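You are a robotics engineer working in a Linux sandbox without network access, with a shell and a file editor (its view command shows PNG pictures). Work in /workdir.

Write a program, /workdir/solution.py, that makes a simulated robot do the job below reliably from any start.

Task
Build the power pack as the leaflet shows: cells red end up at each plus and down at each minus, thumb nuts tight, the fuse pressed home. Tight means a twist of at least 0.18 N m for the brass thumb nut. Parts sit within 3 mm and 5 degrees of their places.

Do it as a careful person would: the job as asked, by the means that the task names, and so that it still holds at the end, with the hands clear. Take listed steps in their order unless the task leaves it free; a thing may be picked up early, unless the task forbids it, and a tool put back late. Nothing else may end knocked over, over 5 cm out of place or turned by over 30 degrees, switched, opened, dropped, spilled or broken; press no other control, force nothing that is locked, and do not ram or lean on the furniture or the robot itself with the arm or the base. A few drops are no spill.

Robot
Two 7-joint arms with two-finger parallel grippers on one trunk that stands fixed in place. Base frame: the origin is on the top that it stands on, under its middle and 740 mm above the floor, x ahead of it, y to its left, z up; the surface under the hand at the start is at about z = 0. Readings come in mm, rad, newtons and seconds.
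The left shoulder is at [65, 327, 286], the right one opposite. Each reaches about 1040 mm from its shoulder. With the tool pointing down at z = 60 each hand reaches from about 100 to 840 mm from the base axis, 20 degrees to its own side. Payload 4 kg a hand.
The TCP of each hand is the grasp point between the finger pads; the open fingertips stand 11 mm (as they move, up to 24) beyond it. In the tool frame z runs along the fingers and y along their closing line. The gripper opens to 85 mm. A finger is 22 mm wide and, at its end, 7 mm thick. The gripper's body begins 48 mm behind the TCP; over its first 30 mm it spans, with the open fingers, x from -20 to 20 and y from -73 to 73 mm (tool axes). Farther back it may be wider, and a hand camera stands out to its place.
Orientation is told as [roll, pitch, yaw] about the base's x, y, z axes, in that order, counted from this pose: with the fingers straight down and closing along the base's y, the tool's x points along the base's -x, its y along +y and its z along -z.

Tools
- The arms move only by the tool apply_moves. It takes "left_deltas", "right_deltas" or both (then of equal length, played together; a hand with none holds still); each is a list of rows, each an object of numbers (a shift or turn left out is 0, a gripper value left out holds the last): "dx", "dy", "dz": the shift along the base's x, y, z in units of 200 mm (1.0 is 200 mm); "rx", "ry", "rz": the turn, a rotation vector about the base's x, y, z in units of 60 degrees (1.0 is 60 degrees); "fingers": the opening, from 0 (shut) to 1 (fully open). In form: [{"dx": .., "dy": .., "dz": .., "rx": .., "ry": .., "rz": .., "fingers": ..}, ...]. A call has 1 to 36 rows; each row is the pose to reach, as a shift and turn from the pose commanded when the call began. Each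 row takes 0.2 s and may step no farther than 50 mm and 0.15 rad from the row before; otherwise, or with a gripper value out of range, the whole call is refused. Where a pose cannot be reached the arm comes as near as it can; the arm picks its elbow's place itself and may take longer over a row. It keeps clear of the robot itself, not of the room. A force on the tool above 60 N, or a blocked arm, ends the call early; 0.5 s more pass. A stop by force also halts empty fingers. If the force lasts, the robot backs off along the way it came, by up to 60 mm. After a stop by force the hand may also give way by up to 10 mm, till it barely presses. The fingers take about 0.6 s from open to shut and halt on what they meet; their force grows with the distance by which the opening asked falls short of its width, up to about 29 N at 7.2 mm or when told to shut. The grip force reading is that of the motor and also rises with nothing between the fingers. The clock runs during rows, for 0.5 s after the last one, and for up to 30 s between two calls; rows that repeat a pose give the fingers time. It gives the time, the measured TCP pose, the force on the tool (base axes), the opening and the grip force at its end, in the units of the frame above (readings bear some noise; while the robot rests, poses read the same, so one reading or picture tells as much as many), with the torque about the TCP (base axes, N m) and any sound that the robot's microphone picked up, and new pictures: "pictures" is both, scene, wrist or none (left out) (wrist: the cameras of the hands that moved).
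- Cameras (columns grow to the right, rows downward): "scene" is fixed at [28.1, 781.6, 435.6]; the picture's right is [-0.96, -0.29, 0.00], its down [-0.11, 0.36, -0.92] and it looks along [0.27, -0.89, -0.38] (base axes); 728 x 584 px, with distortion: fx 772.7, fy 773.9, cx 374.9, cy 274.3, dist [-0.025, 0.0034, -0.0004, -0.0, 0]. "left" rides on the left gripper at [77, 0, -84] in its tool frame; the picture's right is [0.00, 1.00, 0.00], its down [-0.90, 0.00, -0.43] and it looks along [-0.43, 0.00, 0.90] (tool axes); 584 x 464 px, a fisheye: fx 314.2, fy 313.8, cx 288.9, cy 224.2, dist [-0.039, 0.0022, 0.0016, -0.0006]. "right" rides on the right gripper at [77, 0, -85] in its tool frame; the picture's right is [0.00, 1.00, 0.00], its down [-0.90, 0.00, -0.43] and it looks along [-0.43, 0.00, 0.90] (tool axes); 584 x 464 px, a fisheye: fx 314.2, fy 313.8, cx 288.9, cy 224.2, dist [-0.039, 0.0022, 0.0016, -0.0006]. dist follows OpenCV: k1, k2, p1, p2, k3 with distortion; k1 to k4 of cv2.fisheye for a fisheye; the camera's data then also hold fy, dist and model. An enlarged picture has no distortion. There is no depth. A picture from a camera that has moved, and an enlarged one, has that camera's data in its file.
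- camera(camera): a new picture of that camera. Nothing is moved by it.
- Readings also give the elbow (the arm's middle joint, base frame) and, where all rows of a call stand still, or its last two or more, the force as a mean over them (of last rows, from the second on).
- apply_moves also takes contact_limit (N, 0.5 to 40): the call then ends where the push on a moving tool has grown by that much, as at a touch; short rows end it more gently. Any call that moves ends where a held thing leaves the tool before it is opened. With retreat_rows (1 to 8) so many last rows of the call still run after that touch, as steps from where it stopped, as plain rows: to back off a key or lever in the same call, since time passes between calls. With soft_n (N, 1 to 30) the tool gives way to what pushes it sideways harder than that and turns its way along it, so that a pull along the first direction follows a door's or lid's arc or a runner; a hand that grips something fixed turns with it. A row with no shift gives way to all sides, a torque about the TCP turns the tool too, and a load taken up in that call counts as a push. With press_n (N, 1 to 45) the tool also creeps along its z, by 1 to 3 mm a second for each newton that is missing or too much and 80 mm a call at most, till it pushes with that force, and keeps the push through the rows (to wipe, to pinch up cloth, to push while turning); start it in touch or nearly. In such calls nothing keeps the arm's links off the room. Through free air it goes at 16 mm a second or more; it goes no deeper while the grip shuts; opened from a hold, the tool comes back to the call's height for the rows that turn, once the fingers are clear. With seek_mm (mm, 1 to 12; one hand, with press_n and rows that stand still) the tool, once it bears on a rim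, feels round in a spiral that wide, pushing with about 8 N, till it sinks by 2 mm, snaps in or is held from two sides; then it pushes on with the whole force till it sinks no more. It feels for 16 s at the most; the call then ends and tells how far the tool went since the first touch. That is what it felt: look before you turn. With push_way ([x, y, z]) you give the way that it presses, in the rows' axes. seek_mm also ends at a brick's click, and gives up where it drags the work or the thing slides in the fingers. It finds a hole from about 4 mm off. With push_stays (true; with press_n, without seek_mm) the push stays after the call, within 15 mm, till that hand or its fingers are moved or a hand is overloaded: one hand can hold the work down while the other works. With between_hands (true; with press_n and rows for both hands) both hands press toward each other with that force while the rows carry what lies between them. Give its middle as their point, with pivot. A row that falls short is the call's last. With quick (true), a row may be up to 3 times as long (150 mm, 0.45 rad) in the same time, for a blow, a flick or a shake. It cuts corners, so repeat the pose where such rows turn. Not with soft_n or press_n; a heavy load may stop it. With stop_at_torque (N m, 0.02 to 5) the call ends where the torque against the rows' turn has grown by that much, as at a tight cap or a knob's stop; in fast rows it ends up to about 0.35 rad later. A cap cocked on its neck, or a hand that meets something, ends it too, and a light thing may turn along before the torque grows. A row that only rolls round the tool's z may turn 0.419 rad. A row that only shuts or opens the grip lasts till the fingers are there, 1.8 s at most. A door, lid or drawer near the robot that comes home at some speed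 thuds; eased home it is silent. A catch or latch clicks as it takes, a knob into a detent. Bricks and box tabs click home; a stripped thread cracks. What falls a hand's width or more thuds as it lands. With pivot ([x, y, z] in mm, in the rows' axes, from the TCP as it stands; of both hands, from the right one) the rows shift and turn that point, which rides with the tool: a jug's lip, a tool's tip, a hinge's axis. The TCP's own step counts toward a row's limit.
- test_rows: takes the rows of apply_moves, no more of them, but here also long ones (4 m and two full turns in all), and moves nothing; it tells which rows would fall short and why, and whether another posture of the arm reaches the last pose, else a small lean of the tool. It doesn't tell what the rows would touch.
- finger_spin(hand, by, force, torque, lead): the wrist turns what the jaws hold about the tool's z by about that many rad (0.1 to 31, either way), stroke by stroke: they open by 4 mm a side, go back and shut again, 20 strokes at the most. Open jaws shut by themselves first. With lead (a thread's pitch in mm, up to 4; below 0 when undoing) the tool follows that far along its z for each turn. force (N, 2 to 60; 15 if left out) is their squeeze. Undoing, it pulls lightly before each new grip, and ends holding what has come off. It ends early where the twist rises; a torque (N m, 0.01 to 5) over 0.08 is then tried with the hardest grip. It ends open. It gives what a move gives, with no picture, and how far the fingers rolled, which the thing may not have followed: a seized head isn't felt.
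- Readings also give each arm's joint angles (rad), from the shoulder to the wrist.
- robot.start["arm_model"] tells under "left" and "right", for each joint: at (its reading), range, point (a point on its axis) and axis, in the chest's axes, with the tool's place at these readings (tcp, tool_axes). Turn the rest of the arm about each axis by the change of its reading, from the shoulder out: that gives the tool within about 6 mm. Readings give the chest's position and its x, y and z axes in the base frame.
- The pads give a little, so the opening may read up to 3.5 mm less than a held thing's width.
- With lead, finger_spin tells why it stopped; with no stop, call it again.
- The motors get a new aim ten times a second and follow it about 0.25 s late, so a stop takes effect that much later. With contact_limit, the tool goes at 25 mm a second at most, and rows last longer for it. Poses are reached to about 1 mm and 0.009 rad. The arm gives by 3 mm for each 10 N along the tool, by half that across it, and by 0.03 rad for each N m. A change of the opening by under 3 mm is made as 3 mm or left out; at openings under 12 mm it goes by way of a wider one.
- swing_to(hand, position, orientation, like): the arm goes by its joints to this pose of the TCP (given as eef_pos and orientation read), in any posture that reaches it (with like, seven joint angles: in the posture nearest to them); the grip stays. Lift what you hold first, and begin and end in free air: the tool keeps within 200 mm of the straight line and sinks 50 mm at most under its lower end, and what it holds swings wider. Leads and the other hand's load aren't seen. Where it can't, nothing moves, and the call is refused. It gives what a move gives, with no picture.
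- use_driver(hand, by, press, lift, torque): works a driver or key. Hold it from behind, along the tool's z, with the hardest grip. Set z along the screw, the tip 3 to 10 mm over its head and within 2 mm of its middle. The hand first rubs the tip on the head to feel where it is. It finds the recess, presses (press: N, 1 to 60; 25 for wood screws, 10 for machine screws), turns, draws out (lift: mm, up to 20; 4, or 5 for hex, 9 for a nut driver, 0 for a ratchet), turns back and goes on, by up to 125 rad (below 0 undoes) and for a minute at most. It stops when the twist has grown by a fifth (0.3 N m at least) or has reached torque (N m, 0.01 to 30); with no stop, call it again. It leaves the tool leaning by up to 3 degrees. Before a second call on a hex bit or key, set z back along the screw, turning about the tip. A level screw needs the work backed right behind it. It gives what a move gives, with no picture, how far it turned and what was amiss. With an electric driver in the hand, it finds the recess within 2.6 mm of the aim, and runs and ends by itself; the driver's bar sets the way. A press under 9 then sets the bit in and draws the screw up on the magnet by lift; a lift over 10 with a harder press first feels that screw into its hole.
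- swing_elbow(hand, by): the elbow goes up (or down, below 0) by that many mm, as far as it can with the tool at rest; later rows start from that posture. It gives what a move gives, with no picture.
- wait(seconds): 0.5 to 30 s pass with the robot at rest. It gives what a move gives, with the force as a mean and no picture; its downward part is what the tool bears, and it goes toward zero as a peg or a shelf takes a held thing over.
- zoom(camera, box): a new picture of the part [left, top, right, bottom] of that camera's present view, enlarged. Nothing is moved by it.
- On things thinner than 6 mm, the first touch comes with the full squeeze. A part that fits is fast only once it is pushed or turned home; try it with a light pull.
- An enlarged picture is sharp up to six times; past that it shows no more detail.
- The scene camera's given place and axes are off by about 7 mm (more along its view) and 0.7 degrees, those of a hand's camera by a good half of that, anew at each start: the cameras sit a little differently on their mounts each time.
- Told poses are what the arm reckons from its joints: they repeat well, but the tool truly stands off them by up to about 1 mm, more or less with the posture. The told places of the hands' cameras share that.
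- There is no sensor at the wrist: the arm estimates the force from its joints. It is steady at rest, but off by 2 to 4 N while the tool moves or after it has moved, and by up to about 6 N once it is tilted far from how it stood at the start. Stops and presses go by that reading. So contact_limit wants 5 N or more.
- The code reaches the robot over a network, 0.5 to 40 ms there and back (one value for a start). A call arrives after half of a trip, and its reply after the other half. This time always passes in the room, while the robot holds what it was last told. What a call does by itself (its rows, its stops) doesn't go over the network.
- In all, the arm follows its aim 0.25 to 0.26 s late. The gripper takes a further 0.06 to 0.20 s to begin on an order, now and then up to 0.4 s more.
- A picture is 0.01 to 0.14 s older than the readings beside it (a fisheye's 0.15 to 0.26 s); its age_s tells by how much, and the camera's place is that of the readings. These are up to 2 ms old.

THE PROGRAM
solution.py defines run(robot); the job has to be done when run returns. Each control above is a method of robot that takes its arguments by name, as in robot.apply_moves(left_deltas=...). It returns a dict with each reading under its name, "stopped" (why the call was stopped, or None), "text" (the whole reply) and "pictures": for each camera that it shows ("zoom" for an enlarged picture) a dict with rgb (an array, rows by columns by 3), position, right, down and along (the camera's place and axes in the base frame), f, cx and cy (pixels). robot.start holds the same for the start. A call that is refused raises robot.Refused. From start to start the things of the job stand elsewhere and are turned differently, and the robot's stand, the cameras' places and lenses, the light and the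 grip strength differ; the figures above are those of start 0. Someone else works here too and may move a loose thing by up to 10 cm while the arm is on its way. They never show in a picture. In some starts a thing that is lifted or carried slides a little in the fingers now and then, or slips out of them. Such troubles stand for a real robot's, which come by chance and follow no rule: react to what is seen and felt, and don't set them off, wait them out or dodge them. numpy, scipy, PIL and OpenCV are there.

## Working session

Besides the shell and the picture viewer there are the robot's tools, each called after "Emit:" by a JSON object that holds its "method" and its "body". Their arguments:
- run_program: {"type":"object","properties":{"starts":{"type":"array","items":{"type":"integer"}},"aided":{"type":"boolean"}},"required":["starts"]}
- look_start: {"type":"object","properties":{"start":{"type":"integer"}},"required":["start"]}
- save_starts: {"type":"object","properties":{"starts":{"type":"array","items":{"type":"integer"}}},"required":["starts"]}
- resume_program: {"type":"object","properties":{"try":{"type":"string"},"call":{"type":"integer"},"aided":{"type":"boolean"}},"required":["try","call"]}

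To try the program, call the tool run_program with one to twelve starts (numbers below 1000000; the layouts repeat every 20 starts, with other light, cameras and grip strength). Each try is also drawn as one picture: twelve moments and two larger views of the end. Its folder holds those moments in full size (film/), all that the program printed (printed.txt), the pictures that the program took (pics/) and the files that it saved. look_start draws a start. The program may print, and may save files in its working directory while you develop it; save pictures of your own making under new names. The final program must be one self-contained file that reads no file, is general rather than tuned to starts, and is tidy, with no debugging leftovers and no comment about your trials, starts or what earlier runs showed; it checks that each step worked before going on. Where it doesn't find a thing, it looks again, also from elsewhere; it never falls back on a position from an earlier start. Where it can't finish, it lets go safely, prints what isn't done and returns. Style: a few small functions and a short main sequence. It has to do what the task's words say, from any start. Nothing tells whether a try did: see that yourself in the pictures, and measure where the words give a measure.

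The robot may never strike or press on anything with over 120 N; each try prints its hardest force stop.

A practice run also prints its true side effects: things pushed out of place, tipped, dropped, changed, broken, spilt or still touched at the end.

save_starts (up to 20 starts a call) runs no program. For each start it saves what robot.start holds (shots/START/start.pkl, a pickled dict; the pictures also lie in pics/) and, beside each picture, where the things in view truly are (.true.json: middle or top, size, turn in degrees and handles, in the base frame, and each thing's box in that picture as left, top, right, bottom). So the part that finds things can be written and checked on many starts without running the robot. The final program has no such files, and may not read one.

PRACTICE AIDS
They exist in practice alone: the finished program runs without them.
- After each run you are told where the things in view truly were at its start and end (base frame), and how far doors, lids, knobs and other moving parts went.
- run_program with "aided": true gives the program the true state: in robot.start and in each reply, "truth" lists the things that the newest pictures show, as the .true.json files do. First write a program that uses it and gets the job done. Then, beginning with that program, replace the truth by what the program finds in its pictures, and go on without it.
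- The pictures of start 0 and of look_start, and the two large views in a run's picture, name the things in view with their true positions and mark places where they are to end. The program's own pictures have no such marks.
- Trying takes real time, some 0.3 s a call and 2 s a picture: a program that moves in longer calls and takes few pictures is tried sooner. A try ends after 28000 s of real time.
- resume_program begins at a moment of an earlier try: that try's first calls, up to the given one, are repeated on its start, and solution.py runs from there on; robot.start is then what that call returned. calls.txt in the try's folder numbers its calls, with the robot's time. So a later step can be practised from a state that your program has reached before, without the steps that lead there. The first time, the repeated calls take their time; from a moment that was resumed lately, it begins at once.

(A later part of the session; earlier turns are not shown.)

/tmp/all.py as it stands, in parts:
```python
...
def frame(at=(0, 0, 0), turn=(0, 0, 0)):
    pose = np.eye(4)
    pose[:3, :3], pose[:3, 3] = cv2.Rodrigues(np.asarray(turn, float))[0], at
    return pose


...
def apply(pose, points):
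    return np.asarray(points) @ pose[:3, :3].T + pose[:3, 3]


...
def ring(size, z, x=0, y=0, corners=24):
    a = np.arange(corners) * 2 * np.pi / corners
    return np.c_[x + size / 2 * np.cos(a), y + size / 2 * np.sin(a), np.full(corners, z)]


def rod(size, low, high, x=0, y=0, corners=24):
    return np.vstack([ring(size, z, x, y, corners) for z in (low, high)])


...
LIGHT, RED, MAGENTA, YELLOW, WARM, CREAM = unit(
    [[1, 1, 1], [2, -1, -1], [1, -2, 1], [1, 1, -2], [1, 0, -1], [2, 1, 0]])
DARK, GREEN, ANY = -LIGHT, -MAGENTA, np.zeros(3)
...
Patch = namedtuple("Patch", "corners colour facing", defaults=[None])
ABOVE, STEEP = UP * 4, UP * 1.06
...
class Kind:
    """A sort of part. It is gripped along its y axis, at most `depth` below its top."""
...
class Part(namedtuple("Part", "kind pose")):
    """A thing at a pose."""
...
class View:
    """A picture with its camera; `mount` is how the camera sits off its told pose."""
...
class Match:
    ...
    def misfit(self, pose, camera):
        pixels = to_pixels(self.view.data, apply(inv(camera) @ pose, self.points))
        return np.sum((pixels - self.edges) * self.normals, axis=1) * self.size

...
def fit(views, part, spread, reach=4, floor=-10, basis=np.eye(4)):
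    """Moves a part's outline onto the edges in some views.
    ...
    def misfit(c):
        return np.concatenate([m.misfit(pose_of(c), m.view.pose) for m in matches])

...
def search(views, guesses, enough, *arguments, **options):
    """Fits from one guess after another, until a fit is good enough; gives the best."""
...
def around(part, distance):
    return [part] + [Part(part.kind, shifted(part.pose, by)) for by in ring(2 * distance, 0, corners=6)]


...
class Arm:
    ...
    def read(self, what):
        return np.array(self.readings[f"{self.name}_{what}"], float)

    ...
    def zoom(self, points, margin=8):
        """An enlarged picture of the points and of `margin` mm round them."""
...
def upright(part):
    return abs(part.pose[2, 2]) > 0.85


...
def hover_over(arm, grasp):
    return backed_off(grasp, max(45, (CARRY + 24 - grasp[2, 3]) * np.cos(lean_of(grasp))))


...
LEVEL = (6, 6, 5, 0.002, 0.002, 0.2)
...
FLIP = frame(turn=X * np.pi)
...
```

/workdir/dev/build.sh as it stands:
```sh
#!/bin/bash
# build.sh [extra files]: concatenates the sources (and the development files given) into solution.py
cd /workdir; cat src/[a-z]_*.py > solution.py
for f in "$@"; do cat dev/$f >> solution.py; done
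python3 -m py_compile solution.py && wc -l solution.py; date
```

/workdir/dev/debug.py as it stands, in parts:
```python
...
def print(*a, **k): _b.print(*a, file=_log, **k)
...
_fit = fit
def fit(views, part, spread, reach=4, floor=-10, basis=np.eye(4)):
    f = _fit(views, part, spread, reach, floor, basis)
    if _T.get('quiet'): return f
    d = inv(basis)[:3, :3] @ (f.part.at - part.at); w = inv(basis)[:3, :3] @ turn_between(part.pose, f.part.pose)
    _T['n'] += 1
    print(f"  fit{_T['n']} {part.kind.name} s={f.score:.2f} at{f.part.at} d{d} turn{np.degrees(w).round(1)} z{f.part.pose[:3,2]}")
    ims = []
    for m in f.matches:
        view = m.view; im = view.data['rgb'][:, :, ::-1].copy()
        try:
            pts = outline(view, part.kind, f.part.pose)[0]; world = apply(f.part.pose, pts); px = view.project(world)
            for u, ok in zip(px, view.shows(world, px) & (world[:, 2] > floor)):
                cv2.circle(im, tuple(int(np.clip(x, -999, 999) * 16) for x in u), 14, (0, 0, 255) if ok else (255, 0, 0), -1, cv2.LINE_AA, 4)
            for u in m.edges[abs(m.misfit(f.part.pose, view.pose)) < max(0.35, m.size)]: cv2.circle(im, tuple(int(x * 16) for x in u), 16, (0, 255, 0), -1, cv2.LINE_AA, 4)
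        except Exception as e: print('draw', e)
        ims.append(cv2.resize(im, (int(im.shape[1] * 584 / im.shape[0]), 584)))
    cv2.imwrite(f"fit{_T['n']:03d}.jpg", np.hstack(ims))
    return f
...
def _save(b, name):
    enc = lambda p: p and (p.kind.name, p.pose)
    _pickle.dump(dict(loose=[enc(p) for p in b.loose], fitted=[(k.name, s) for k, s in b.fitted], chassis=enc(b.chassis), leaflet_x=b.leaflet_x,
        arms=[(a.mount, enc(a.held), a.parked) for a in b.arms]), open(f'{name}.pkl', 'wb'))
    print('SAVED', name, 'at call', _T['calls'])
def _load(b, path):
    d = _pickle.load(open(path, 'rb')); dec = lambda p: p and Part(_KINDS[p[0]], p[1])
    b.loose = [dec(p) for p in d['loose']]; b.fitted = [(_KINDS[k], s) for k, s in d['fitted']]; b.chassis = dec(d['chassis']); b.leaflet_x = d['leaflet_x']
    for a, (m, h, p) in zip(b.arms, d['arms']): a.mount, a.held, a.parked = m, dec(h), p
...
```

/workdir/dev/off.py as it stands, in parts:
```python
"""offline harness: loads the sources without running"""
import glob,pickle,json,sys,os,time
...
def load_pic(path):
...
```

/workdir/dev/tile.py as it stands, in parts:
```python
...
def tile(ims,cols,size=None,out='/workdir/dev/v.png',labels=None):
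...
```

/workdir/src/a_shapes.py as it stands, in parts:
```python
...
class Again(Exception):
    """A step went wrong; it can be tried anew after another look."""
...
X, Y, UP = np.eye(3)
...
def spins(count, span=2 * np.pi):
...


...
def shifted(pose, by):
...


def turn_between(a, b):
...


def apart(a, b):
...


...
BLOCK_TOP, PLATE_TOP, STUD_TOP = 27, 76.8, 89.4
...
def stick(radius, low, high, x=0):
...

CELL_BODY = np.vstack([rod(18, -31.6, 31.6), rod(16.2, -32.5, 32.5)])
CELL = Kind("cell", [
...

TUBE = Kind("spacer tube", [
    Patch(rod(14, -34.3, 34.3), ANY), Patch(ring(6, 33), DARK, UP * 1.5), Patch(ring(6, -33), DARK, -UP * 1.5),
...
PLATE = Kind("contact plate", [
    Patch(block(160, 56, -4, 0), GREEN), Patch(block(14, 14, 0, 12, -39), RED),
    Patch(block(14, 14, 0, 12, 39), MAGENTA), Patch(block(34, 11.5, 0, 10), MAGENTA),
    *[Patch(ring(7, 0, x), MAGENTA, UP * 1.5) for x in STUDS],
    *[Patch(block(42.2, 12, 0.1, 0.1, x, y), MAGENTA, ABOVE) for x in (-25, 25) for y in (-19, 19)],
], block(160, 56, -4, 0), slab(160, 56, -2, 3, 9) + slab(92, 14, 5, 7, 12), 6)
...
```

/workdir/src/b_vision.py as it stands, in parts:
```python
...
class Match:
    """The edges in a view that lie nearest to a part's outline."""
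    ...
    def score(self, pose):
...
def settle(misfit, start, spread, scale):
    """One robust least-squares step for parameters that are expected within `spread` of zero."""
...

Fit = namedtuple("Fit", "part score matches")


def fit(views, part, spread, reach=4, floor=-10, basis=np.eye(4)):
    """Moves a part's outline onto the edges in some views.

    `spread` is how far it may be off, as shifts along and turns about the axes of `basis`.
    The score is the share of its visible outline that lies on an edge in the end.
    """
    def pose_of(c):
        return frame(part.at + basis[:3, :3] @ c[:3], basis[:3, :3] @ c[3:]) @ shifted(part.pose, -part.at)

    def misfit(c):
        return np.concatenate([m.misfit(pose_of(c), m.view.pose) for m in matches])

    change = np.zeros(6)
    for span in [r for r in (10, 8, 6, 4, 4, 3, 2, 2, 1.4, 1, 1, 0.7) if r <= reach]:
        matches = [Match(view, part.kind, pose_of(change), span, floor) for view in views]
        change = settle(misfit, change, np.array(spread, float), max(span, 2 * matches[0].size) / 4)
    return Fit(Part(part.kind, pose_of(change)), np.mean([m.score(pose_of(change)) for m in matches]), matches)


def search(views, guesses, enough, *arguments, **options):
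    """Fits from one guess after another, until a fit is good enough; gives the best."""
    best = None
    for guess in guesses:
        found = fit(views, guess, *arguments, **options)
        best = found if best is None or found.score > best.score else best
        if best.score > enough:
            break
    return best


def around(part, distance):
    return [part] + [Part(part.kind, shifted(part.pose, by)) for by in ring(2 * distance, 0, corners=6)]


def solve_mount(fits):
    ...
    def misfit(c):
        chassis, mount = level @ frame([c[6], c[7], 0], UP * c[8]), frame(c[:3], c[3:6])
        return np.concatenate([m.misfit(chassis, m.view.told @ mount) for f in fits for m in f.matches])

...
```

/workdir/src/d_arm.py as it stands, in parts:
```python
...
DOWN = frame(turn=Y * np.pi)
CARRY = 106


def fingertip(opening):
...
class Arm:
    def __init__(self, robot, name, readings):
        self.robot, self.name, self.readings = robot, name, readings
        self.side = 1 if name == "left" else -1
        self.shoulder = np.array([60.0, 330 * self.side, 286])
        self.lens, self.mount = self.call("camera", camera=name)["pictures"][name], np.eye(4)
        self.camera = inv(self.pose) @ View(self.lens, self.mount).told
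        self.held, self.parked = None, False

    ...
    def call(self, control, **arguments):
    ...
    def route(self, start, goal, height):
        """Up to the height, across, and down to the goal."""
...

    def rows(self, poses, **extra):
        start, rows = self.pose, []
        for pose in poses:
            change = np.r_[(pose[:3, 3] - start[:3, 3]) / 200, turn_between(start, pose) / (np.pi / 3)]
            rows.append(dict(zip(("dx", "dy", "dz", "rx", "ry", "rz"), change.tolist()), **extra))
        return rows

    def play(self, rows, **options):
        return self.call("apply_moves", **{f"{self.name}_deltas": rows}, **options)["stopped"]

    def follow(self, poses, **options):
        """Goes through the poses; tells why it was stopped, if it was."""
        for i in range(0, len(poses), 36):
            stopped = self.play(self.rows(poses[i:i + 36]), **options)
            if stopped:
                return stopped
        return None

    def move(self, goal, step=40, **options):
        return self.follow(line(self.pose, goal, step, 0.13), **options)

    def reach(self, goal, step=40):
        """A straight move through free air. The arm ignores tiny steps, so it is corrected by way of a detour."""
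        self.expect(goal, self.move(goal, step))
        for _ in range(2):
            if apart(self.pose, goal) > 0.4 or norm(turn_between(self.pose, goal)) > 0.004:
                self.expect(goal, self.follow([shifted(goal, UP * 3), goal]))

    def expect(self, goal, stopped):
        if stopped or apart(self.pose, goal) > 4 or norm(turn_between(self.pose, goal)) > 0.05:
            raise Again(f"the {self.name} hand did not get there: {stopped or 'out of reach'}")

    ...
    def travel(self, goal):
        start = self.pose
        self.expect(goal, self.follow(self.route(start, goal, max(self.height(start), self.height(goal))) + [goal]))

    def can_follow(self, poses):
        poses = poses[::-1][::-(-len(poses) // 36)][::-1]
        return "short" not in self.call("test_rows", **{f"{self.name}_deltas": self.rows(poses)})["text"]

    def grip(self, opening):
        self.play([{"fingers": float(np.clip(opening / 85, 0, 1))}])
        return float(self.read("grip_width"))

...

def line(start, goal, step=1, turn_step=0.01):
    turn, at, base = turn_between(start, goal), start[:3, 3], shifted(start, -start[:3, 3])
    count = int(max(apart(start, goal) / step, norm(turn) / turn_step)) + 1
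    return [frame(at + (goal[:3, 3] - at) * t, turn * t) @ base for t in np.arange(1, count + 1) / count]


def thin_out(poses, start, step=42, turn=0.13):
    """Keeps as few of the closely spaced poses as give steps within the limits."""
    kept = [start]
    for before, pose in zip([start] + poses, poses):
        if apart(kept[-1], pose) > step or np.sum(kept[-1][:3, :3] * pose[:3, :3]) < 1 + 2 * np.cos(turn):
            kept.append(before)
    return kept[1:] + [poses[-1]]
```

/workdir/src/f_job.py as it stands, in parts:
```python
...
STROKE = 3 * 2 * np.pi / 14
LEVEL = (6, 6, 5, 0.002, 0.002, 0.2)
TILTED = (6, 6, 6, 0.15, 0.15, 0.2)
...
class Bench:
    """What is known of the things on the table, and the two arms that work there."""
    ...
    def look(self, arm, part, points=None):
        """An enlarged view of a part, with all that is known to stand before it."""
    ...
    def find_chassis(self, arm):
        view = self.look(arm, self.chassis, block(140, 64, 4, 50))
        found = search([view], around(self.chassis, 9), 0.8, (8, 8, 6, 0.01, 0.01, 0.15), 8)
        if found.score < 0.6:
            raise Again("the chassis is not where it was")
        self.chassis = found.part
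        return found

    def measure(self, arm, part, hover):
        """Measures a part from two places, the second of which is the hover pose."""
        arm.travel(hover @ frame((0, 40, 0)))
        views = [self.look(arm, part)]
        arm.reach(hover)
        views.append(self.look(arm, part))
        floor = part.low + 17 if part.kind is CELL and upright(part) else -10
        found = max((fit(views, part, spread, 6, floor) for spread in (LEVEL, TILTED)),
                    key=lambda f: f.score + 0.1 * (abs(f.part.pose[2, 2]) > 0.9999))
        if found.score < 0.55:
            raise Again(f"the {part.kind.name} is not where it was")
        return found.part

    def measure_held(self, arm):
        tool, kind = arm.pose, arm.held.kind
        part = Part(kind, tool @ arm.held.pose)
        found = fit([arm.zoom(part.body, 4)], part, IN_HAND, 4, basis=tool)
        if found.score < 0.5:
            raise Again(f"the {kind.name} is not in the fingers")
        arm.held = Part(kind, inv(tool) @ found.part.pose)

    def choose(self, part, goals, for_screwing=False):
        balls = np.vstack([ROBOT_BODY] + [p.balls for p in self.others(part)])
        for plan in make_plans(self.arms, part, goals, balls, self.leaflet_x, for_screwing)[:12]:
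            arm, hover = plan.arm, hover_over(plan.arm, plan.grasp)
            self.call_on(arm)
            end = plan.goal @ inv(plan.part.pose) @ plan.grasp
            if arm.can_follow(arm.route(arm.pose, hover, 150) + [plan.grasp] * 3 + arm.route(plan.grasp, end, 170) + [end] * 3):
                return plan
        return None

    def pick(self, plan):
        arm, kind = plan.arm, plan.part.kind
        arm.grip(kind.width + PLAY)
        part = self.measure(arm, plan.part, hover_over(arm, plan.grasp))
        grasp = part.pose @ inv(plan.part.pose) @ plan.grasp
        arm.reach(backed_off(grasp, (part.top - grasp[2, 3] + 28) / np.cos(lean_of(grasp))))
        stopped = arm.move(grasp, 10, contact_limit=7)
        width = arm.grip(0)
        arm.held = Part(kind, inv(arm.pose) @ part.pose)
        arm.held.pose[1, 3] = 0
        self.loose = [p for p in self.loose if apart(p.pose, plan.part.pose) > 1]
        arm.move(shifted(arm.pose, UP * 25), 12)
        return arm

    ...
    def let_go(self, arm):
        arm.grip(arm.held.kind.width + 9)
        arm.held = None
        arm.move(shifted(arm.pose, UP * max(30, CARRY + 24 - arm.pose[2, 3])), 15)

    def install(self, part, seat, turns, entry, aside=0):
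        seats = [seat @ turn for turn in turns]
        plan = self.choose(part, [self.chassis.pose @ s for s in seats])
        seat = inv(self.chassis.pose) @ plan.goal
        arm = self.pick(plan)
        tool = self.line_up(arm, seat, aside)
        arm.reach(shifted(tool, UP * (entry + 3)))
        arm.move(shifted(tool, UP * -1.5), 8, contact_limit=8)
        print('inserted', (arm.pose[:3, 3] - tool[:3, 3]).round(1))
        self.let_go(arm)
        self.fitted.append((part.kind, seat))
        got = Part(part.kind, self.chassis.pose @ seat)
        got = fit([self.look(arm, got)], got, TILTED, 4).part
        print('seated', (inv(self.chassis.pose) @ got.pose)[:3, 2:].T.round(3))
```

```bash
cd /workdir; tail -3 runs/009_start8/calls.txt; cat runs/010_start8/log.txt
```

```text
313 379.2 s apply_moves
314 380.5 s apply_moves
315 380.6 s zoom
up3 [-0.2  0.   0.2] [-0.11 -0.04 -0.  ] [-0.4  0.9 -1. ] [-0.16  0.02 -0.12]
up3 [0.3 0.4 0.4] [-0.11 -0.04 -0.  ] [-1.4  1.6 -1.1] [-0.36 -0.12 -0.1 ]
up3 [0.1 0.4 0.4] [-0.11 -0.04 -0.  ] [-1.1  0.  -1.4] [-0.13 -0.09 -0.06]
x3 [0.1 0.4 0.3] [-0.   -0.    0.11] [-1.6 -0.7 -1.3] [-0.01 -0.13 -0.02]
x-3 [-0.4  0.   0.3] [0. 0. 0.] [-1.6 -1.1 -0.1] [ 0.03 -0.1   0.01]
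x20 [ 0.1  0.2 -0.2] [-0.09 -0.09  0.07] [-1.3  0.1  0.2] [ 0.07 -0.18 -0.04]
x-20 [0.4 0.  0.2] [-0.05 -0.02 -0.  ] [-1.7  0.  -0.9] [-0.12 -0.06  0.05]
y3 [ 0.3  0.5 -0.2] [-0.05 -0.02 -0.  ] [-0.7 -1.  -0.6] [0.1  0.08 0.  ]
y-3 [ 0.5 -0.1  0.1] [-0.11 -0.04 -0.  ] [-0.3  0.   0.3] [ 0.    0.04 -0.04]
y20 [-0.2  0.1  0. ] [-0.   -0.    0.11] [-0.3  2.1 -1.5] [-0.3   0.05 -0.13]
y-20 [ 0.4 -0.5 -0.2] [-0.15  0.06 -0.02] [-1.5  1.5  0.4] [-0.2  -0.25  0.02]
z3 [ 0.3  0.1 -0.3] [-0.11 -0.04 -0.  ] [-0.8  0.9  0.1] [-0.04 -0.02  0.06]
z-3 [-0.1  0.1  0.1] [0. 0. 0.] [ 0.6  1.2 -0.1] [-0.21  0.09  0.04]
z20 [-0.2  0.3  0.1] [-0.11 -0.04 -0.  ] [-0.8  1.1  0.9] [-0.22  0.12  0.08]
z-20 [ 0.2 -0.1  0.1] [-0.05 -0.02 -0.  ] [ 0.4  0.4 -2.4] [-0.18  0.2  -0.12]
rx1 [ 0.5 -0.1  0.2] [-0.07 -0.15  0.02] [ 0.4  0.3 -0.4] [-0.06  0.23 -0.12]
rx-1 [ 0.5  0.  -0.1] [0. 0. 0.] [ 0.  -0.5 -0.3] [ 0.11  0.17 -0.1 ]
rx5 [ 0.5 -0.3  0.3] [-0.07 -0.15  0.02] [-1.   0.7  0.1] [-0.16 -0.06 -0.16]
rx-5 [-0.2 -0.2 -0.3] [-0.21 -0.08  0.11] [-1.1  0.   0.2] [-0.01  0.02 -0.1 ]
ry1 [ 0.   0.5 -0.3] [-0.05 -0.02 -0.11] [-0.4 -0.4  1.6] [ 0.15  0.18 -0.06]
ry-1 [ 0.4 -0.3  0.3] [-0.01 -0.13 -0.1 ] [-1.   0.2  0.6] [-0.07  0.05  0.07]
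ry5 [-0.3  0.2 -0.2] [-0.19  0.17 -0.04] [-0.5  0.7  0.3] [-0.15  0.04 -0.1 ]
ry-5 [0.1 0.  0.3] [0. 0. 0.] [-2.3  0.8 -2. ] [-0.13 -0.3   0.02]
rz1 [ 0.  -0.2  0. ] [0. 0. 0.] [-1.4  1.2 -1.5] [-0.17 -0.2  -0.09]
rz-1 [ 0.1 -0.2 -0.1] [0. 0. 0.] [-1.5  1.5 -1. ] [-0.21 -0.14 -0.05]
rz5 [ 0.1  0.2 -0.1] [0.   0.   0.23] [-1.4  0.4 -1.7] [-0.16 -0.21  0.17]
rz-5 [ 0.3 -0.1 -0.2] [ 0.    0.   -0.11] [-0.7  0.8 -0.6] [-0.14 -0.17  0.09]
step rx 0.2 [ 0.3 -0.1 -0.1] [ 0.   -0.   -0.17] [-1.   0.8 -0.5] [-0.14 -0.19  0.09]
step rx 0.2 [ 0.7 -0.2 -0.3] [ 0.47  0.06 -0.21] [-0.2  0.6 -1.1] [-0.17 -0.1   0.12]
step rx 0.2 [ 0.5 -0.1 -0.1] [ 0.47  0.06 -0.21] [-0.3  1.2 -1.3] [-0.21 -0.1   0.1 ]
step rx 0.2 [ 0.4 -0.1 -0.2] [ 0.47  0.06 -0.21] [-0.8  1.  -1.3] [-0.19 -0.16  0.11]
step rx 0.2 [ 0.5 -0.4 -0.2] [ 0.97  0.19 -0.2 ] [-0.7  0.8 -1.7] [-0.19 -0.1   0.05]
step rx 0.2 [ 0.5 -0.2 -0.2] [ 0.97  0.19 -0.2 ] [-0.9  0.6 -1.5] [-0.17 -0.12  0.06]
step rx -0.2 [ 0.5 -0.2 -0.2] [ 0.97  0.19 -0.2 ] [-0.6  0.6 -1.6] [-0.17 -0.08  0.04]
step rx -0.2 [ 0.5 -0.2 -0.2] [ 0.97  0.19 -0.2 ] [-0.4  0.9 -1.7] [-0.21 -0.06  0.02]
step rx -0.2 [ 0.4  0.  -0.3] [ 0.47  0.06 -0.21] [-0.1  0.2 -1.1] [-0.13  0.03  0.01]
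step rx -0.2 [ 0.4 -0.1 -0.3] [ 0.47  0.06 -0.21] [-0.1  0.3 -1.3] [-0.14  0.02  0.  ]
step rx -0.2 [ 0.4 -0.2 -0.2] [-0.05 -0.02 -0.17] [ 0.1 -0.6 -1.6] [-0.05  0.07  0.06]
step rx -0.2 [ 0.4  0.  -0.3] [-0.05 -0.02 -0.17] [ 0.  -0.3 -1.5] [-0.07  0.07  0.07]
detour rx 0.2 [ 0.4  0.1 -0.3] [-0.05 -0.02 -0.17] [-0.8 -0.1 -0.6] [-0.08 -0.02  0.05]
detour rx 0.2 [ 0.4  0.  -0.1] [ 0.47  0.06 -0.15] [-0.8  0.4  0.2] [-0.06  0.02 -0.01]
detour rx 0.2 [ 0.2 -0.1 -0.3] [ 0.47  0.06 -0.15] [-1.   0.5  0.6] [-0.07 -0.07 -0.01]
detour rx 0.2 [ 0.2  0.  -0.2] [ 0.47  0.06 -0.15] [-1.   1.   0.5] [-0.17  0.03 -0.07]
detour rx 0.2 [0.5 0.3 0.2] [ 0.95  0.24 -0.15] [-2.1  1.2 -0.2] [-0.22 -0.05 -0.03]
detour rx 0.2 [0.7 0.6 0.4] [ 0.95  0.24 -0.15] [-2.5  0.  -1.3] [-0.05 -0.08 -0.12]
detour rx -0.2 [0.6 0.6 0.4] [ 0.95  0.24 -0.15] [-2.7  0.4 -1.4] [-0.07 -0.12 -0.2 ]
detour rx -0.2 [0.6 0.8 0.5] [ 0.95  0.24 -0.15] [-2.5 -0.2 -1.2] [ 0.04 -0.16 -0.16]
detour rx -0.2 [0.3 0.7 0. ] [ 0.45  0.11 -0.16] [-1.6 -0.7 -0.8] [ 0.04 -0.02 -0.09]
detour rx -0.2 [0.4 0.8 0.1] [ 0.43  0.16 -0.11] [-2.  -0.3 -1.2] [-0.04 -0.11 -0.05]
detour rx -0.2 [0.3 0.7 0.5] [ 0.    0.   -0.11] [-0.6 -0.1 -1.7] [-0.05  0.03 -0.08]
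detour rx -0.2 [0.2 0.5 0.3] [ 0.    0.   -0.11] [-1.   0.8 -0.7] [-0.14 -0.04 -0.07]
detour dx 0.3 [ 0.5  0.  -0.3] [ 0.    0.   -0.11] [-1.1  1.1 -0.6] [-0.24 -0.1  -0.1 ]
detour dx 0.3 [ 0.7  0.1 -0.3] [ 0.    0.   -0.11] [-1.2  0.  -1.8] [-0.04 -0.07 -0.07]
detour dx 0.3 [ 0.7  0.2 -0.1] [ 0.    0.   -0.11] [-2.   0.  -0.4] [ 0.   -0.08 -0.03]
detour dx 0.3 [1.6 0.3 0.1] [ 0.    0.   -0.11] [-1.1  0.3 -0.4] [-0.1   0.05  0.  ]
detour dx 0.3 [1.5 0.3 0.1] [ 0.    0.   -0.11] [-0.5 -0.2 -0.3] [-0.03  0.03 -0.06]
detour dx 0.3 [ 1.9  0.4 -0.2] [ 0.    0.   -0.11] [-0.5 -0.3  1.1] [0.12 0.01 0.03]
detour dx -0.3 [1.9 0.5 0.2] [ 0.    0.   -0.11] [-1.1  1.1  1. ] [-0.12 -0.03 -0.03]
detour dx -0.3 [1.1 0.1 0.1] [ 0.    0.   -0.11] [-1.3 -0.2 -0.3] [ 0.09 -0.04 -0.1 ]
detour dx -0.3 [1.3 0.1 0. ] [ 0.    0.   -0.11] [-0.6  1.  -1.1] [-0.04  0.05 -0.09]
detour dx -0.3 [0.7 0.  0. ] [ 0.    0.   -0.11] [-0.2  1.5 -0.5] [-0.11  0.08 -0.06]
detour dx -0.3 [0.9 0.1 0. ] [ 0.    0.   -0.11] [-0.5  1.4 -0.1] [-0.04  0.04  0.  ]
detour dx -0.3 [ 0.2  0.  -0.1] [ 0.    0.   -0.11] [-0.6  1.1  0.5] [-0.01  0.15  0.09]
```

```bash
cd /workdir; grep -n "CELL\|fit.* cell" runs/007_start8/log.txt | cut -c1-130 | head -24; grep zoom runs/007_start8/calls.txt | awk '{printf "%s ",$1}'
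```

```text
46:CELL -37.5 -18 [407.  230.   40.5]
51:  fit12 cell s=0.88 at[407.3  228.99  42.6 ] d[ 0.3  -1.01  2.1 ] turn[-0.  -0.  -1.9] z[-0.  0.  1.]
52:  fit13 cell s=0.89 at[407.59 228.84  42.53] d[ 0.59 -1.16  2.03] turn[-0.3 -0.6 -0.7] z[-0.01  0.01  1.  ]
66:  fit15 cell s=0.82 at[337.84   3.93 137.84] d[ 0.16 -0.07  1.1 ] turn[ 1.2 -0.6 -0. ] z[-0.01 -0.02  1.  ]
74:  fit16 cell s=0.92 at[338.07   3.67  41.21] d[ 0.84 -0.67  0.99] turn[-0.   0.  -0.7] z[0. 0. 1.]
75:  fit17 cell s=0.90 at[338.12   3.54  41.16] d[ 0.88 -0.8   0.94] turn[-0.3 -0.1 -0.2] z[-0.    0.01  1.  ]
78:CELL -37.5 18 [357.  226.   40.5]
83:  fit18 cell s=0.94 at[357.61 224.88  41.95] d[ 0.61 -1.12  1.45] turn[ 0.  -0.   1.2] z[-0. -0.  1.]
84:  fit19 cell s=0.95 at[358.2 225.1  41.8] d[ 1.2 -0.9  1.3] turn[ 0.5 -1.4  2.1] z[-0.02 -0.01  1.  ]
98:  fit21 cell s=0.79 at[371.29  16.36 138.64] d[0.67 0.94 0.1 ] turn[ 1.5 -0.2 -0.2] z[-0.   -0.02  1.  ]
105:  fit22 cell s=0.93 at[371.25  16.75  40.7 ] d[ 0.91 -0.5   0.26] turn[-0.1 -0.  -5. ] z[-0. -0.  1.]
106:  fit23 cell s=0.94 at[371.51  16.64  40.63] d[ 1.18 -0.61  0.19] turn[-0.3 -0.6 -1.8] z[-0.02  0.    1.  ]
109:CELL 12.5 -18 [352.  296.   40.5]
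114:  fit24 cell s=0.95 at[352.03 294.86  42.36] d[ 0.03 -1.14  1.86] turn[0.  0.  0.8] z[ 0. -0.  1.]
115:  fit25 cell s=0.95 at[352.37 295.26  42.16] d[ 0.37 -0.74  1.66] turn[ 1.  -0.9  1.2] z[-0.02 -0.02  1.  ]
129:  fit27 cell s=0.86 at[355.66 -42.95 138.23] d[0.48 0.73 0.56] turn[ 1.6  0.3 -0.3] z[-0.01 -0.04  1.  ]
137:  fit28 cell s=1.00 at[355.92 -42.94  40.68] d[ 0.83 -0.59  0.82] turn[-0.  -0.  -2.2] z[-0. -0.  1.]
138:  fit29 cell s=1.00 at[356.12 -42.97  40.64] d[ 1.04 -0.62  0.78] turn[-0.1 -0.5 -1. ] z[-0.01 -0.    1.  ]
141:CELL 12.5 18 [224.  274.   40.5]
150:  fit30 cell s=0.98 at[222.91 275.02  41.56] d[-1.09  1.02  1.06] turn[ 0.1  0.  -6.8] z[ 0. -0.  1.]
151:  fit31 cell s=0.99 at[223.68 275.51  41.96] d[-0.32  1.51  1.46] turn[ 0.9 -1.  -0.4] z[-0.02 -0.01  1.  ]
163:  fit33 cell s=0.73 at[387.14 -28.61 138.19] d[-1.23 -0.12  0.98] turn[-1.3  0.   0. ] z[0.   0.02 1.  ]
171:  fit34 cell s=0.94 at[387.09 -28.    41.06] d[ 0.12 -0.61  0.96] turn[-0.   0.   4.7] z[-0. -0.  1.]
172:  fit35 cell s=0.95 at[387.39 -28.1   40.97] d[ 0.42 -0.71  0.87] turn[-0.3 -0.7  4.1] z[-0.01  0.    1.  ]
9 13 17 21 28 32 36 40 46 59 60 67 73 86 87 93 99 112 113 120 130 141 142 149 155 168 169 176 182 194 195 202 208 221 222 229 235 248 249 256 263 276 277 284 
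```

```bash
cd /workdir; ls runs/007_start8/pics | grep png | tr '\n' ' '; cat > /tmp/t.py <<'E'
exec(open('/workdir/dev/off.py').read())
sys.path.insert(0,'/workdir/dev'); from tile import tile
pics=sorted(glob.glob('/workdir/runs/007_start8/pics/*zoom.png'))
ims=[]
for i in (8,11,20,23):
    d=load_pic(pics[i][:-4]); ims.append(cv2.resize(d['rgb'][:,:,::-1],None,fx=1.3,fy=1.3,interpolation=cv2.INTER_CUBIC))
tile(ims,2)
E
python3 /tmp/t.py
```

```text
000_left.png 000_right.png 000_scene.png 011_zoom.png 016_zoom.png 021_zoom.png 026_zoom.png 035_zoom.png 040_zoom.png 045_zoom.png 050_zoom.png 058_zoom.png 073_zoom.png 074_zoom.png 083_zoom.png 090_zoom.png 105_zoom.png 106_zoom.png 113_zoom.png 120_zoom.png 135_zoom.png 136_zoom.png 144_zoom.png 156_zoom.png 168_zoom.png 169_zoom.png 176_zoom.png 183_zoom.png 198_zoom.png 199_zoom.png 206_zoom.png 213_zoom.png 226_zoom.png 227_zoom.png 234_zoom.png 241_zoom.png 255_zoom.png 256_zoom.png 263_zoom.png 270_zoom.png 284_zoom.png 285_zoom.png 292_zoom.png 299_zoom.png 313_zoom.png 314_zoom.png 322_zoom.png 
```

View /workdir/dev/v.png

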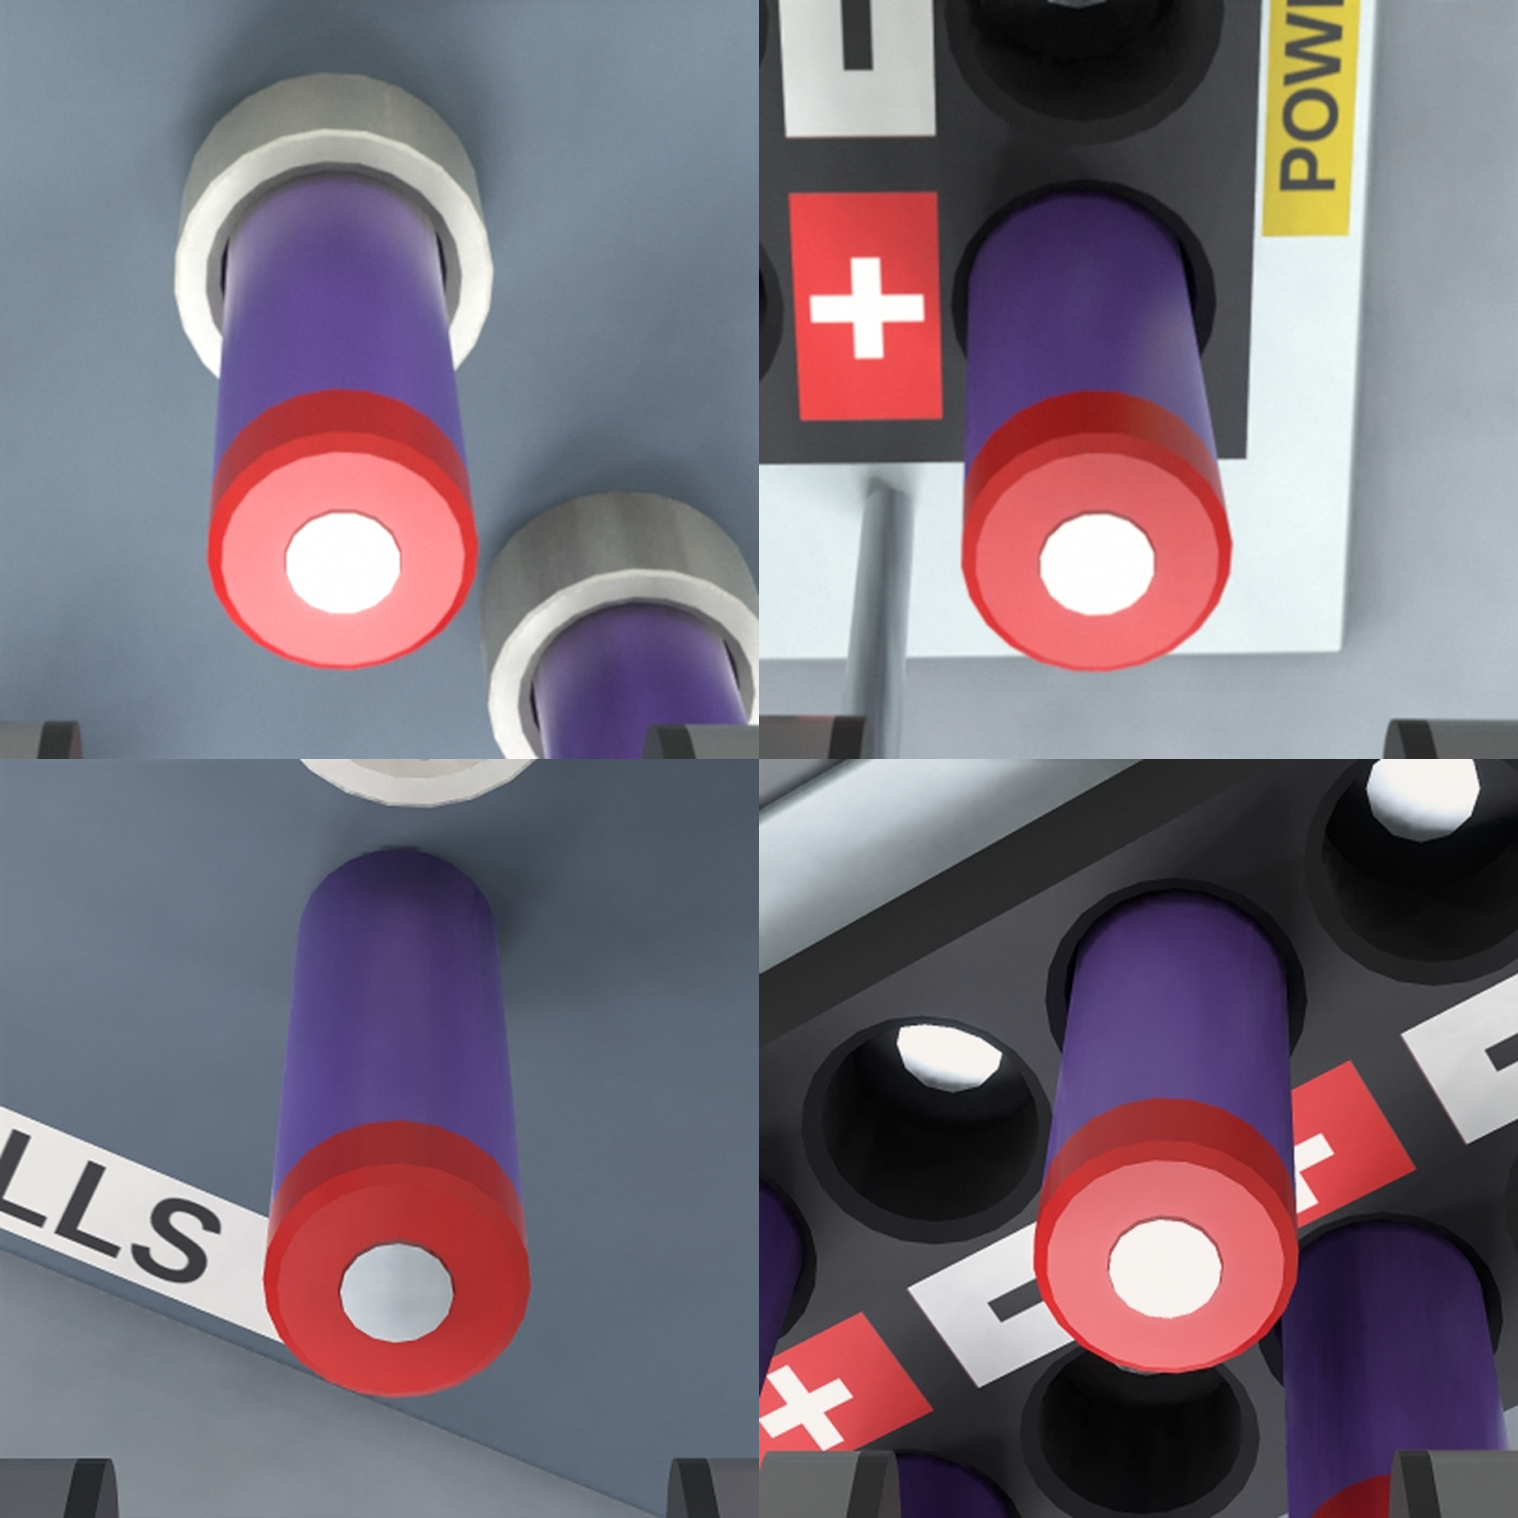

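```bash
cd /workdir; cat > /tmp/t.py <<'E'
exec(open('/workdir/dev/off.py').read())
import re
from scipy.optimize import least_squares
pics=sorted(glob.glob('/workdir/runs/007_start8/pics/*zoom.png'))
log=open('/workdir/runs/007_start8/log.txt').read()
F=[(int(m[1]),np.array(m[2].split(),float),np.array(m[3].split(),float)) for m in re.finditer(r'fit(\d+) cell s=\S+ at\[(.*?)\].* z\[(.*?)\]',log)]
MR,ML=frame((1.3,-2.92,-9.68)),frame((-4.02,-.67,-2.64))
arms=re.findall(r'#\d+ \S+ (\w) apply.*\n  fit(\d+) cell',log); arms={int(n):a for a,n in arms}
def kind(D,ch,dp,dm,band,hp):
    body=np.vstack([rod(D,-32.5+ch,32.5-ch),rod(D-2*ch,-32.5,32.5)])
    return Kind('cell',[Patch(body,MAGENTA),Patch(np.vstack([rod(D,32.5-band,32.5-ch),ring(D-2*ch,32.5)]),WARM),Patch(ring(dp,32.5+hp),GREEN,ABOVE),Patch(ring(dm,-32.7),GREEN,-ABOVE)],body,[])
for K,name in ((kind(18,.9,7.6,13,8.1,.2),'old'),(kind(18.3,1,7.8,13.2,8.1,.2),'a'),(kind(18.3,1,7.8,13.3,8.,.2),'b'),(kind(18.4,1,8,13.4,8,.2),'c')):
  out=[]
  for c in range(8):
    for k,(pi,n) in enumerate(((8+4*c,12+6*c),(11+4*c,16+6*c))):
        at,z=[(a,z) for m,a,z in F if m==n][0]
        v=View(load_pic(pics[pi][:-4]),MR if arms[n]=='r' else ML)
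        p=Part(K,frame(at)@(np.eye(4) if z[2]>0 else FLIP))
        f=search([v],around(p,3),.85,LEVEL,4,p.low+(17 if k==0 else 21))
        m=f.matches[0]; e=m.misfit(f.part.pose,v.pose); r=norm(m.points[:,:2],axis=1)
        out.append((k,z[2],f.part.at[2],f.score,np.median(e[r<7]),np.median(e[r>7.5])))
  out=np.array(out)
  for k in (0,1):
    for up in (1,-1): print(name,k,up,out[(out[:,0]==k)&(out[:,1]*up>0)][:,2],out[(out[:,0]==k)&(out[:,1]*up>0)][:,3:].mean(0))
E
python3 /tmp/t.py
```

```text
old 0 1 [42.14 41.27 41.81 42.68] [ 0.95  0.02 -0.01]
old 0 -1 [43.76 44.76 44.28 44.17] [ 0.89 -0.   -0.  ]
old 1 1 [40.68 40.11 40.36 41.37] [ 0.96  0.01 -0.01]
old 1 -1 [42.55 42.4  42.74 42.27] [ 0.9  -0.02  0.  ]
a 0 1 [40.04 39.39 39.86 40.33] [ 0.97  0.07 -0.  ]
a 0 -1 [41.33 42.78 42.07 41.93] [ 0.91 -0.    0.  ]
a 1 1 [38.68 38.27 38.46 39.22] [0.96 0.06 0.  ]
a 1 -1 [40.28 40.39 40.64 40.31] [0.89 0.   0.  ]
b 0 1 [40.16 39.5  39.93 40.37] [ 0.97  0.07 -0.  ]
b 0 -1 [41.14 42.32 41.88 41.75] [ 0.91  0.04 -0.  ]
b 1 1 [38.83 38.44 38.61 39.29] [0.95 0.07 0.  ]
b 1 -1 [39.85 40.01 40.17 39.94] [0.89 0.02 0.  ]
c 0 1 [39.38 38.92 39.27 39.67] [0.96 0.16 0.01]
c 0 -1 [40.26 41.5  41.06 40.93] [ 0.92  0.05 -0.  ]
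c 1 1 [38.11 37.79 37.96 38.56] [0.95 0.16 0.  ]
c 1 -1 [38.92 39.17 39.21 39.09] [0.9  0.04 0.  ]
```

```bash
cd /workdir; python3 - <<'E'
p='src/a_shapes.py'; s=open(p).read()
a=s.index('CELL_BODY ='); b=s.index('TUBE = Kind')
s=s[:a]+'''CELL_BODY = np.vstack([rod(18.3, -31.5, 31.5), rod(16.3, -32.5, 32.5)])
CELL = Kind("cell", [
    Patch(CELL_BODY, MAGENTA), Patch(np.vstack([rod(18.15, 24.5, 31.5), ring(16.2, 32.5)]), WARM),
    Patch(ring(7.6, 32.7), GREEN, ABOVE), Patch(ring(13.35, -32.7), GREEN, -ABOVE),
], CELL_BODY, stick(9, -32.5, 32.5), 18, spins(12, np.pi))

'''+s[b:]
open(p,'w').write(s)

p='src/b_vision.py'; s=open(p).read()
a=s.index('Fit = namedtuple'); b=s.index('def around(')
s=s[:a]+'''Fit = namedtuple("Fit", "part score match")


def fit(view, part, spread, reach=4, floor=-10, basis=np.eye(4)):
    """Moves a part's outline onto the edges in a view.

    `spread` is how far it may be off, as shifts along and turns about the axes of `basis`.
    The score is the share of its visible outline that lies on an edge in the end.
    """
    def pose_of(c):
        return frame(part.at + basis[:3, :3] @ c[:3], basis[:3, :3] @ c[3:]) @ shifted(part.pose, -part.at)

    change = np.zeros(6)
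    for span in [r for r in (10, 8, 6, 4, 4, 3, 2, 2, 1.4, 1, 1, 0.7) if r <= reach]:
        match = Match(view, part.kind, pose_of(change), span, floor)
        change = settle(lambda c: match.misfit(pose_of(c), view.pose), change, np.array(spread, float),
                        max(span, 2 * match.size) / 4)
    return Fit(Part(part.kind, pose_of(change)), match.score(pose_of(change)), match)


def search(view, guesses, enough, *arguments, **options):
    """Fits from one guess after another, until a fit is good enough; gives the best."""
    best = None
    for guess in guesses:
        found = fit(view, guess, *arguments, **options)
        best = found if best is None or found.score > best.score else best
        if best.score > enough:
            break
    return best


'''+s[b:]
s=s.replace("[m.misfit(chassis, m.view.told @ mount) for f in fits for m in f.matches]","[f.match.misfit(chassis, f.match.view.told @ mount) for f in fits]")
open(p,'w').write(s)

p='src/d_arm.py'; s=open(p).read()
s=s.replace("self.held, self.parked = None, False","self.aim, self.held, self.parked = self.pose, None, False")
a=s.index('    def rows(self'); b=s.index('    def expect(self')
s=s[:a]+'''    def rows(self, poses, **extra):
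        changes = [np.r_[(p[:3, 3] - self.aim[:3, 3]) / 200, turn_between(self.aim, p) / (np.pi / 3)] for p in poses]
        return {f"{self.name}_deltas": [dict(zip(ROW, change.tolist()), **extra) for change in changes]}

    def play(self, poses, opening=None, **options):
        """One call's rows. They count from the pose last commanded, which is known better than it can be read."""
        fingers = {} if opening is None else {"fingers": float(np.clip(opening / 85, 0, 1))}
        stopped = self.call("apply_moves", **self.rows(poses, **fingers), **options)["stopped"]
        self.aim = self.pose if stopped or not near(self.pose, poses[-1], 1.5) else between(poses[-1], self.pose, 0.25)
        return stopped

    def follow(self, poses, **options):
        """Goes through the poses; tells why it was stopped, if it was."""
        for i in range(0, len(poses), 36):
            stopped = self.play(poses[i:i + 36], **options)
            if stopped:
                return stopped
        return None

    def move(self, goal, step=40, **options):
        return self.follow(line(self.aim, goal, step, 0.13), **options)

    def reach(self, goal, step=40):
        """A straight move through free air."""
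        self.expect(goal, self.move(goal, step))
        if not near(self.pose, goal, 1):
            self.expect(goal, self.move(goal))

'''+s[b:]
s=s.replace("if stopped or apart(self.pose, goal) > 4 or norm(turn_between(self.pose, goal)) > 0.05:","if stopped or not near(self.pose, goal, 5):")
s=s.replace('''self.call("test_rows", **{f"{self.name}_deltas": self.rows(poses)})''','''self.call("test_rows", **self.rows(poses))''')
s=s.replace('''self.play([{"fingers": float(np.clip(opening / 85, 0, 1))}])''','''self.play([self.aim], opening)''')
s=s.replace('''        start = self.pose
        self.expect(goal, self.follow(self.route''','''        start = self.aim
        self.expect(goal, self.follow(self.route''')
s=s.replace("CARRY = 106\n","CARRY = 106\nROW = (\"dx\", \"dy\", \"dz\", \"rx\", \"ry\", \"rz\")\n")
a=s.index('def line(start'); b=s.index('def thin_out')
s=s[:a]+'''def near(a, b, within):
    return apart(a, b) < within and norm(turn_between(a, b)) < within / 110


def between(a, b, share):
    return frame(a[:3, 3] * (1 - share) + b[:3, 3] * share, turn_between(a, b) * share) @ shifted(a, -a[:3, 3])


def line(start, goal, step=2, turn_step=0.01):
    count = int(max(apart(start, goal) / step, norm(turn_between(start, goal)) / turn_step)) + 1
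    return [between(start, goal, (i + 1) / count) for i in range(count)]


'''+s[b:]
open(p,'w').write(s)

p='src/f_job.py'; s=open(p).read()
s=s.replace("search([view]","search(view").replace("fit([arm.zoom(part.body, 4)]","fit(arm.zoom(part.body, 4)").replace("fit([self.look(arm, got)]","fit(self.look(arm, got)")
a=s.index('    def measure(self'); b=s.index('    def measure_held(')
s=s[:a]+'''    def measure(self, arm, part):
        """A part's pose from close by. It is taken to rest level on the table or a board unless it clearly doesn't."""
        view = self.look(arm, part)
        floor = part.low + 17 if part.kind is CELL and upright(part) else -10
        level = search(view, around(part, 7), 0.8, LEVEL, 6, floor)
        drop = min(SUPPORTS - level.part.low, key=abs)
        ray = level.part.at - view.at
        resting = fit(view, Part(part.kind, shifted(level.part.pose, ray / ray[2] * drop)), RESTING, 2, floor)
        tilted = search(view, [level.part, part], 0.8, TILTED, 6, floor)
        options = [(resting.score + 0.2 * (abs(drop) < 3), resting), (level.score + 0.1, level), (tilted.score, tilted)]
        found = max(options, key=lambda option: option[0])[1]
        if found.score < 0.55:
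            raise Again(f"the {part.kind.name} is not where it was")
        return found.part

'''+s[b:]
s=s.replace('''        part = self.measure(arm, plan.part, hover_over(arm, plan.grasp))
''','''        arm.travel(hover_over(arm, plan.grasp))
        part = self.measure(arm, plan.part)
''')
s=s.replace("LEVEL = (6,","SUPPORTS = np.array([0, 8, 20])\nRESTING = (6, 6, 0.01, 0.001, 0.001, 0.2)\nLEVEL = (6,")
s=s.replace("arm.route(arm.pose, hover","arm.route(arm.aim, hover")
s=s.replace("arm.move(shifted(arm.pose, UP * 25), 12)","arm.move(shifted(arm.aim, UP * 25), 12)").replace("arm.move(shifted(arm.pose, UP * max(30","arm.move(shifted(arm.aim, UP * max(30")
open(p,'w').write(s)

p='dev/debug.py'; s=open(p).read()
s=s.replace("def fit(views,","def fit(view,").replace("_fit(views,","_fit(view,").replace("for m in f.matches:","for m in [f.match]:")
open(p,'w').write(s)
E
cat > dev/exp3.py <<'E'
def run(robot):
    b = Bench(robot); _load(b, '/workdir/runs/009_start8/tubes.pkl'); b.leaflet_x = 505
    part = [p for p in b.loose if p.kind is PLATE][0]; print('PLATE')
    b.install(part, frame((0, 0, PLATE_TOP)), [np.eye(4)], STUD_TOP - PLATE_TOP + 4, 75)
    _save(b, 'plate')
E
dev/build.sh debug.py exp3.py
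```

```text
840 solution.py
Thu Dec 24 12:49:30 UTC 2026
```

Emit:
{"method": "resume_program", "body": {"try": "009_start8", "call": 315}}

```text
start 8: the program ran to its end; ended at 399 s after 19 calls; force stops 0; side effects: none; picture: runs/011_start8/film.png
truly, at the start (base frame, mm): power pack chassis middle [367.0, -23.0, 45.0], turned -69.0 degrees; pack cell middle [224.0, 274.0, 41.0], turned 28.0 degrees; pack cell middle [258.0, 218.0, 41.0], turned -85.0 degrees; pack cell middle [302.0, 292.0, 41.0], turned -85.0 degrees; pack cell middle [307.0, 222.0, 41.0], turned -85.0 degrees; pack cell middle [352.0, 296.0, 41.0], turned -85.0 degrees; pack cell middle [357.0, 226.0, 41.0], turned -85.0 degrees; pack cell middle [402.0, 300.0, 41.0], turned -85.0 degrees; pack cell middle [407.0, 230.0, 41.0], turned -85.0 degrees; contact plate middle [430.0, -266.0, 28.0], turned -90.0 degrees; spacer tube middle [335.0, -216.0, 42.0], turned -90.0 degrees; spacer tube middle [335.0, -316.0, 42.0], turned -90.0 degrees; brass thumb nut middle [228.0, -156.0, 16.0], turned -133.0 degrees; brass thumb nut middle [236.0, -316.0, 16.0], turned -100.0 degrees; yellow fuse middle [210.0, -264.0, 13.0], turned -142.0 degrees; power pack leaflet middle [602.0, 20.0, 133.0], turned -90.0 degrees
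truly, at the end (base frame, mm): power pack chassis middle [367.0, -23.0, 45.0], turned -69.0 degrees; pack cell middle [364.0, -64.0, 40.0], turned -109.0 degrees; pack cell middle [346.0, -17.0, 40.0], turned 159.0 degrees; pack cell middle [338.0, 6.0, 40.0], turned -124.0 degrees; contact plate middle [367.0, -24.0, 81.0], turned -69.0 degrees; spacer tube middle [343.0, 40.0, 38.0], turned -71.0 degrees; brass thumb nut middle [228.0, -156.0, 16.0], turned -133.0 degrees; brass thumb nut middle [236.0, -316.0, 16.0], turned -100.0 degrees; yellow fuse middle [210.0, -264.0, 13.0], turned -142.0 degrees; power pack leaflet middle [602.0, 20.0, 133.0], turned -90.0 degrees; pack parts board middle [335.0, -266.0, 14.0], turned -90.0 degrees; pack cells board middle [330.0, 259.0, 12.0], turned -85.0 degrees; blue work shirt middle [296.0, 641.0, 41.0], its own corners (two of the hem, then the upper outer ends) [[340.0, 776.0, 2.0], [314.0, 640.0, 1.0], [220.0, 726.0, 3.0], [374.0, 710.0, 1.0]], the middle of its top edge [288.0, 502.0, 9.0], 13% lying open
```

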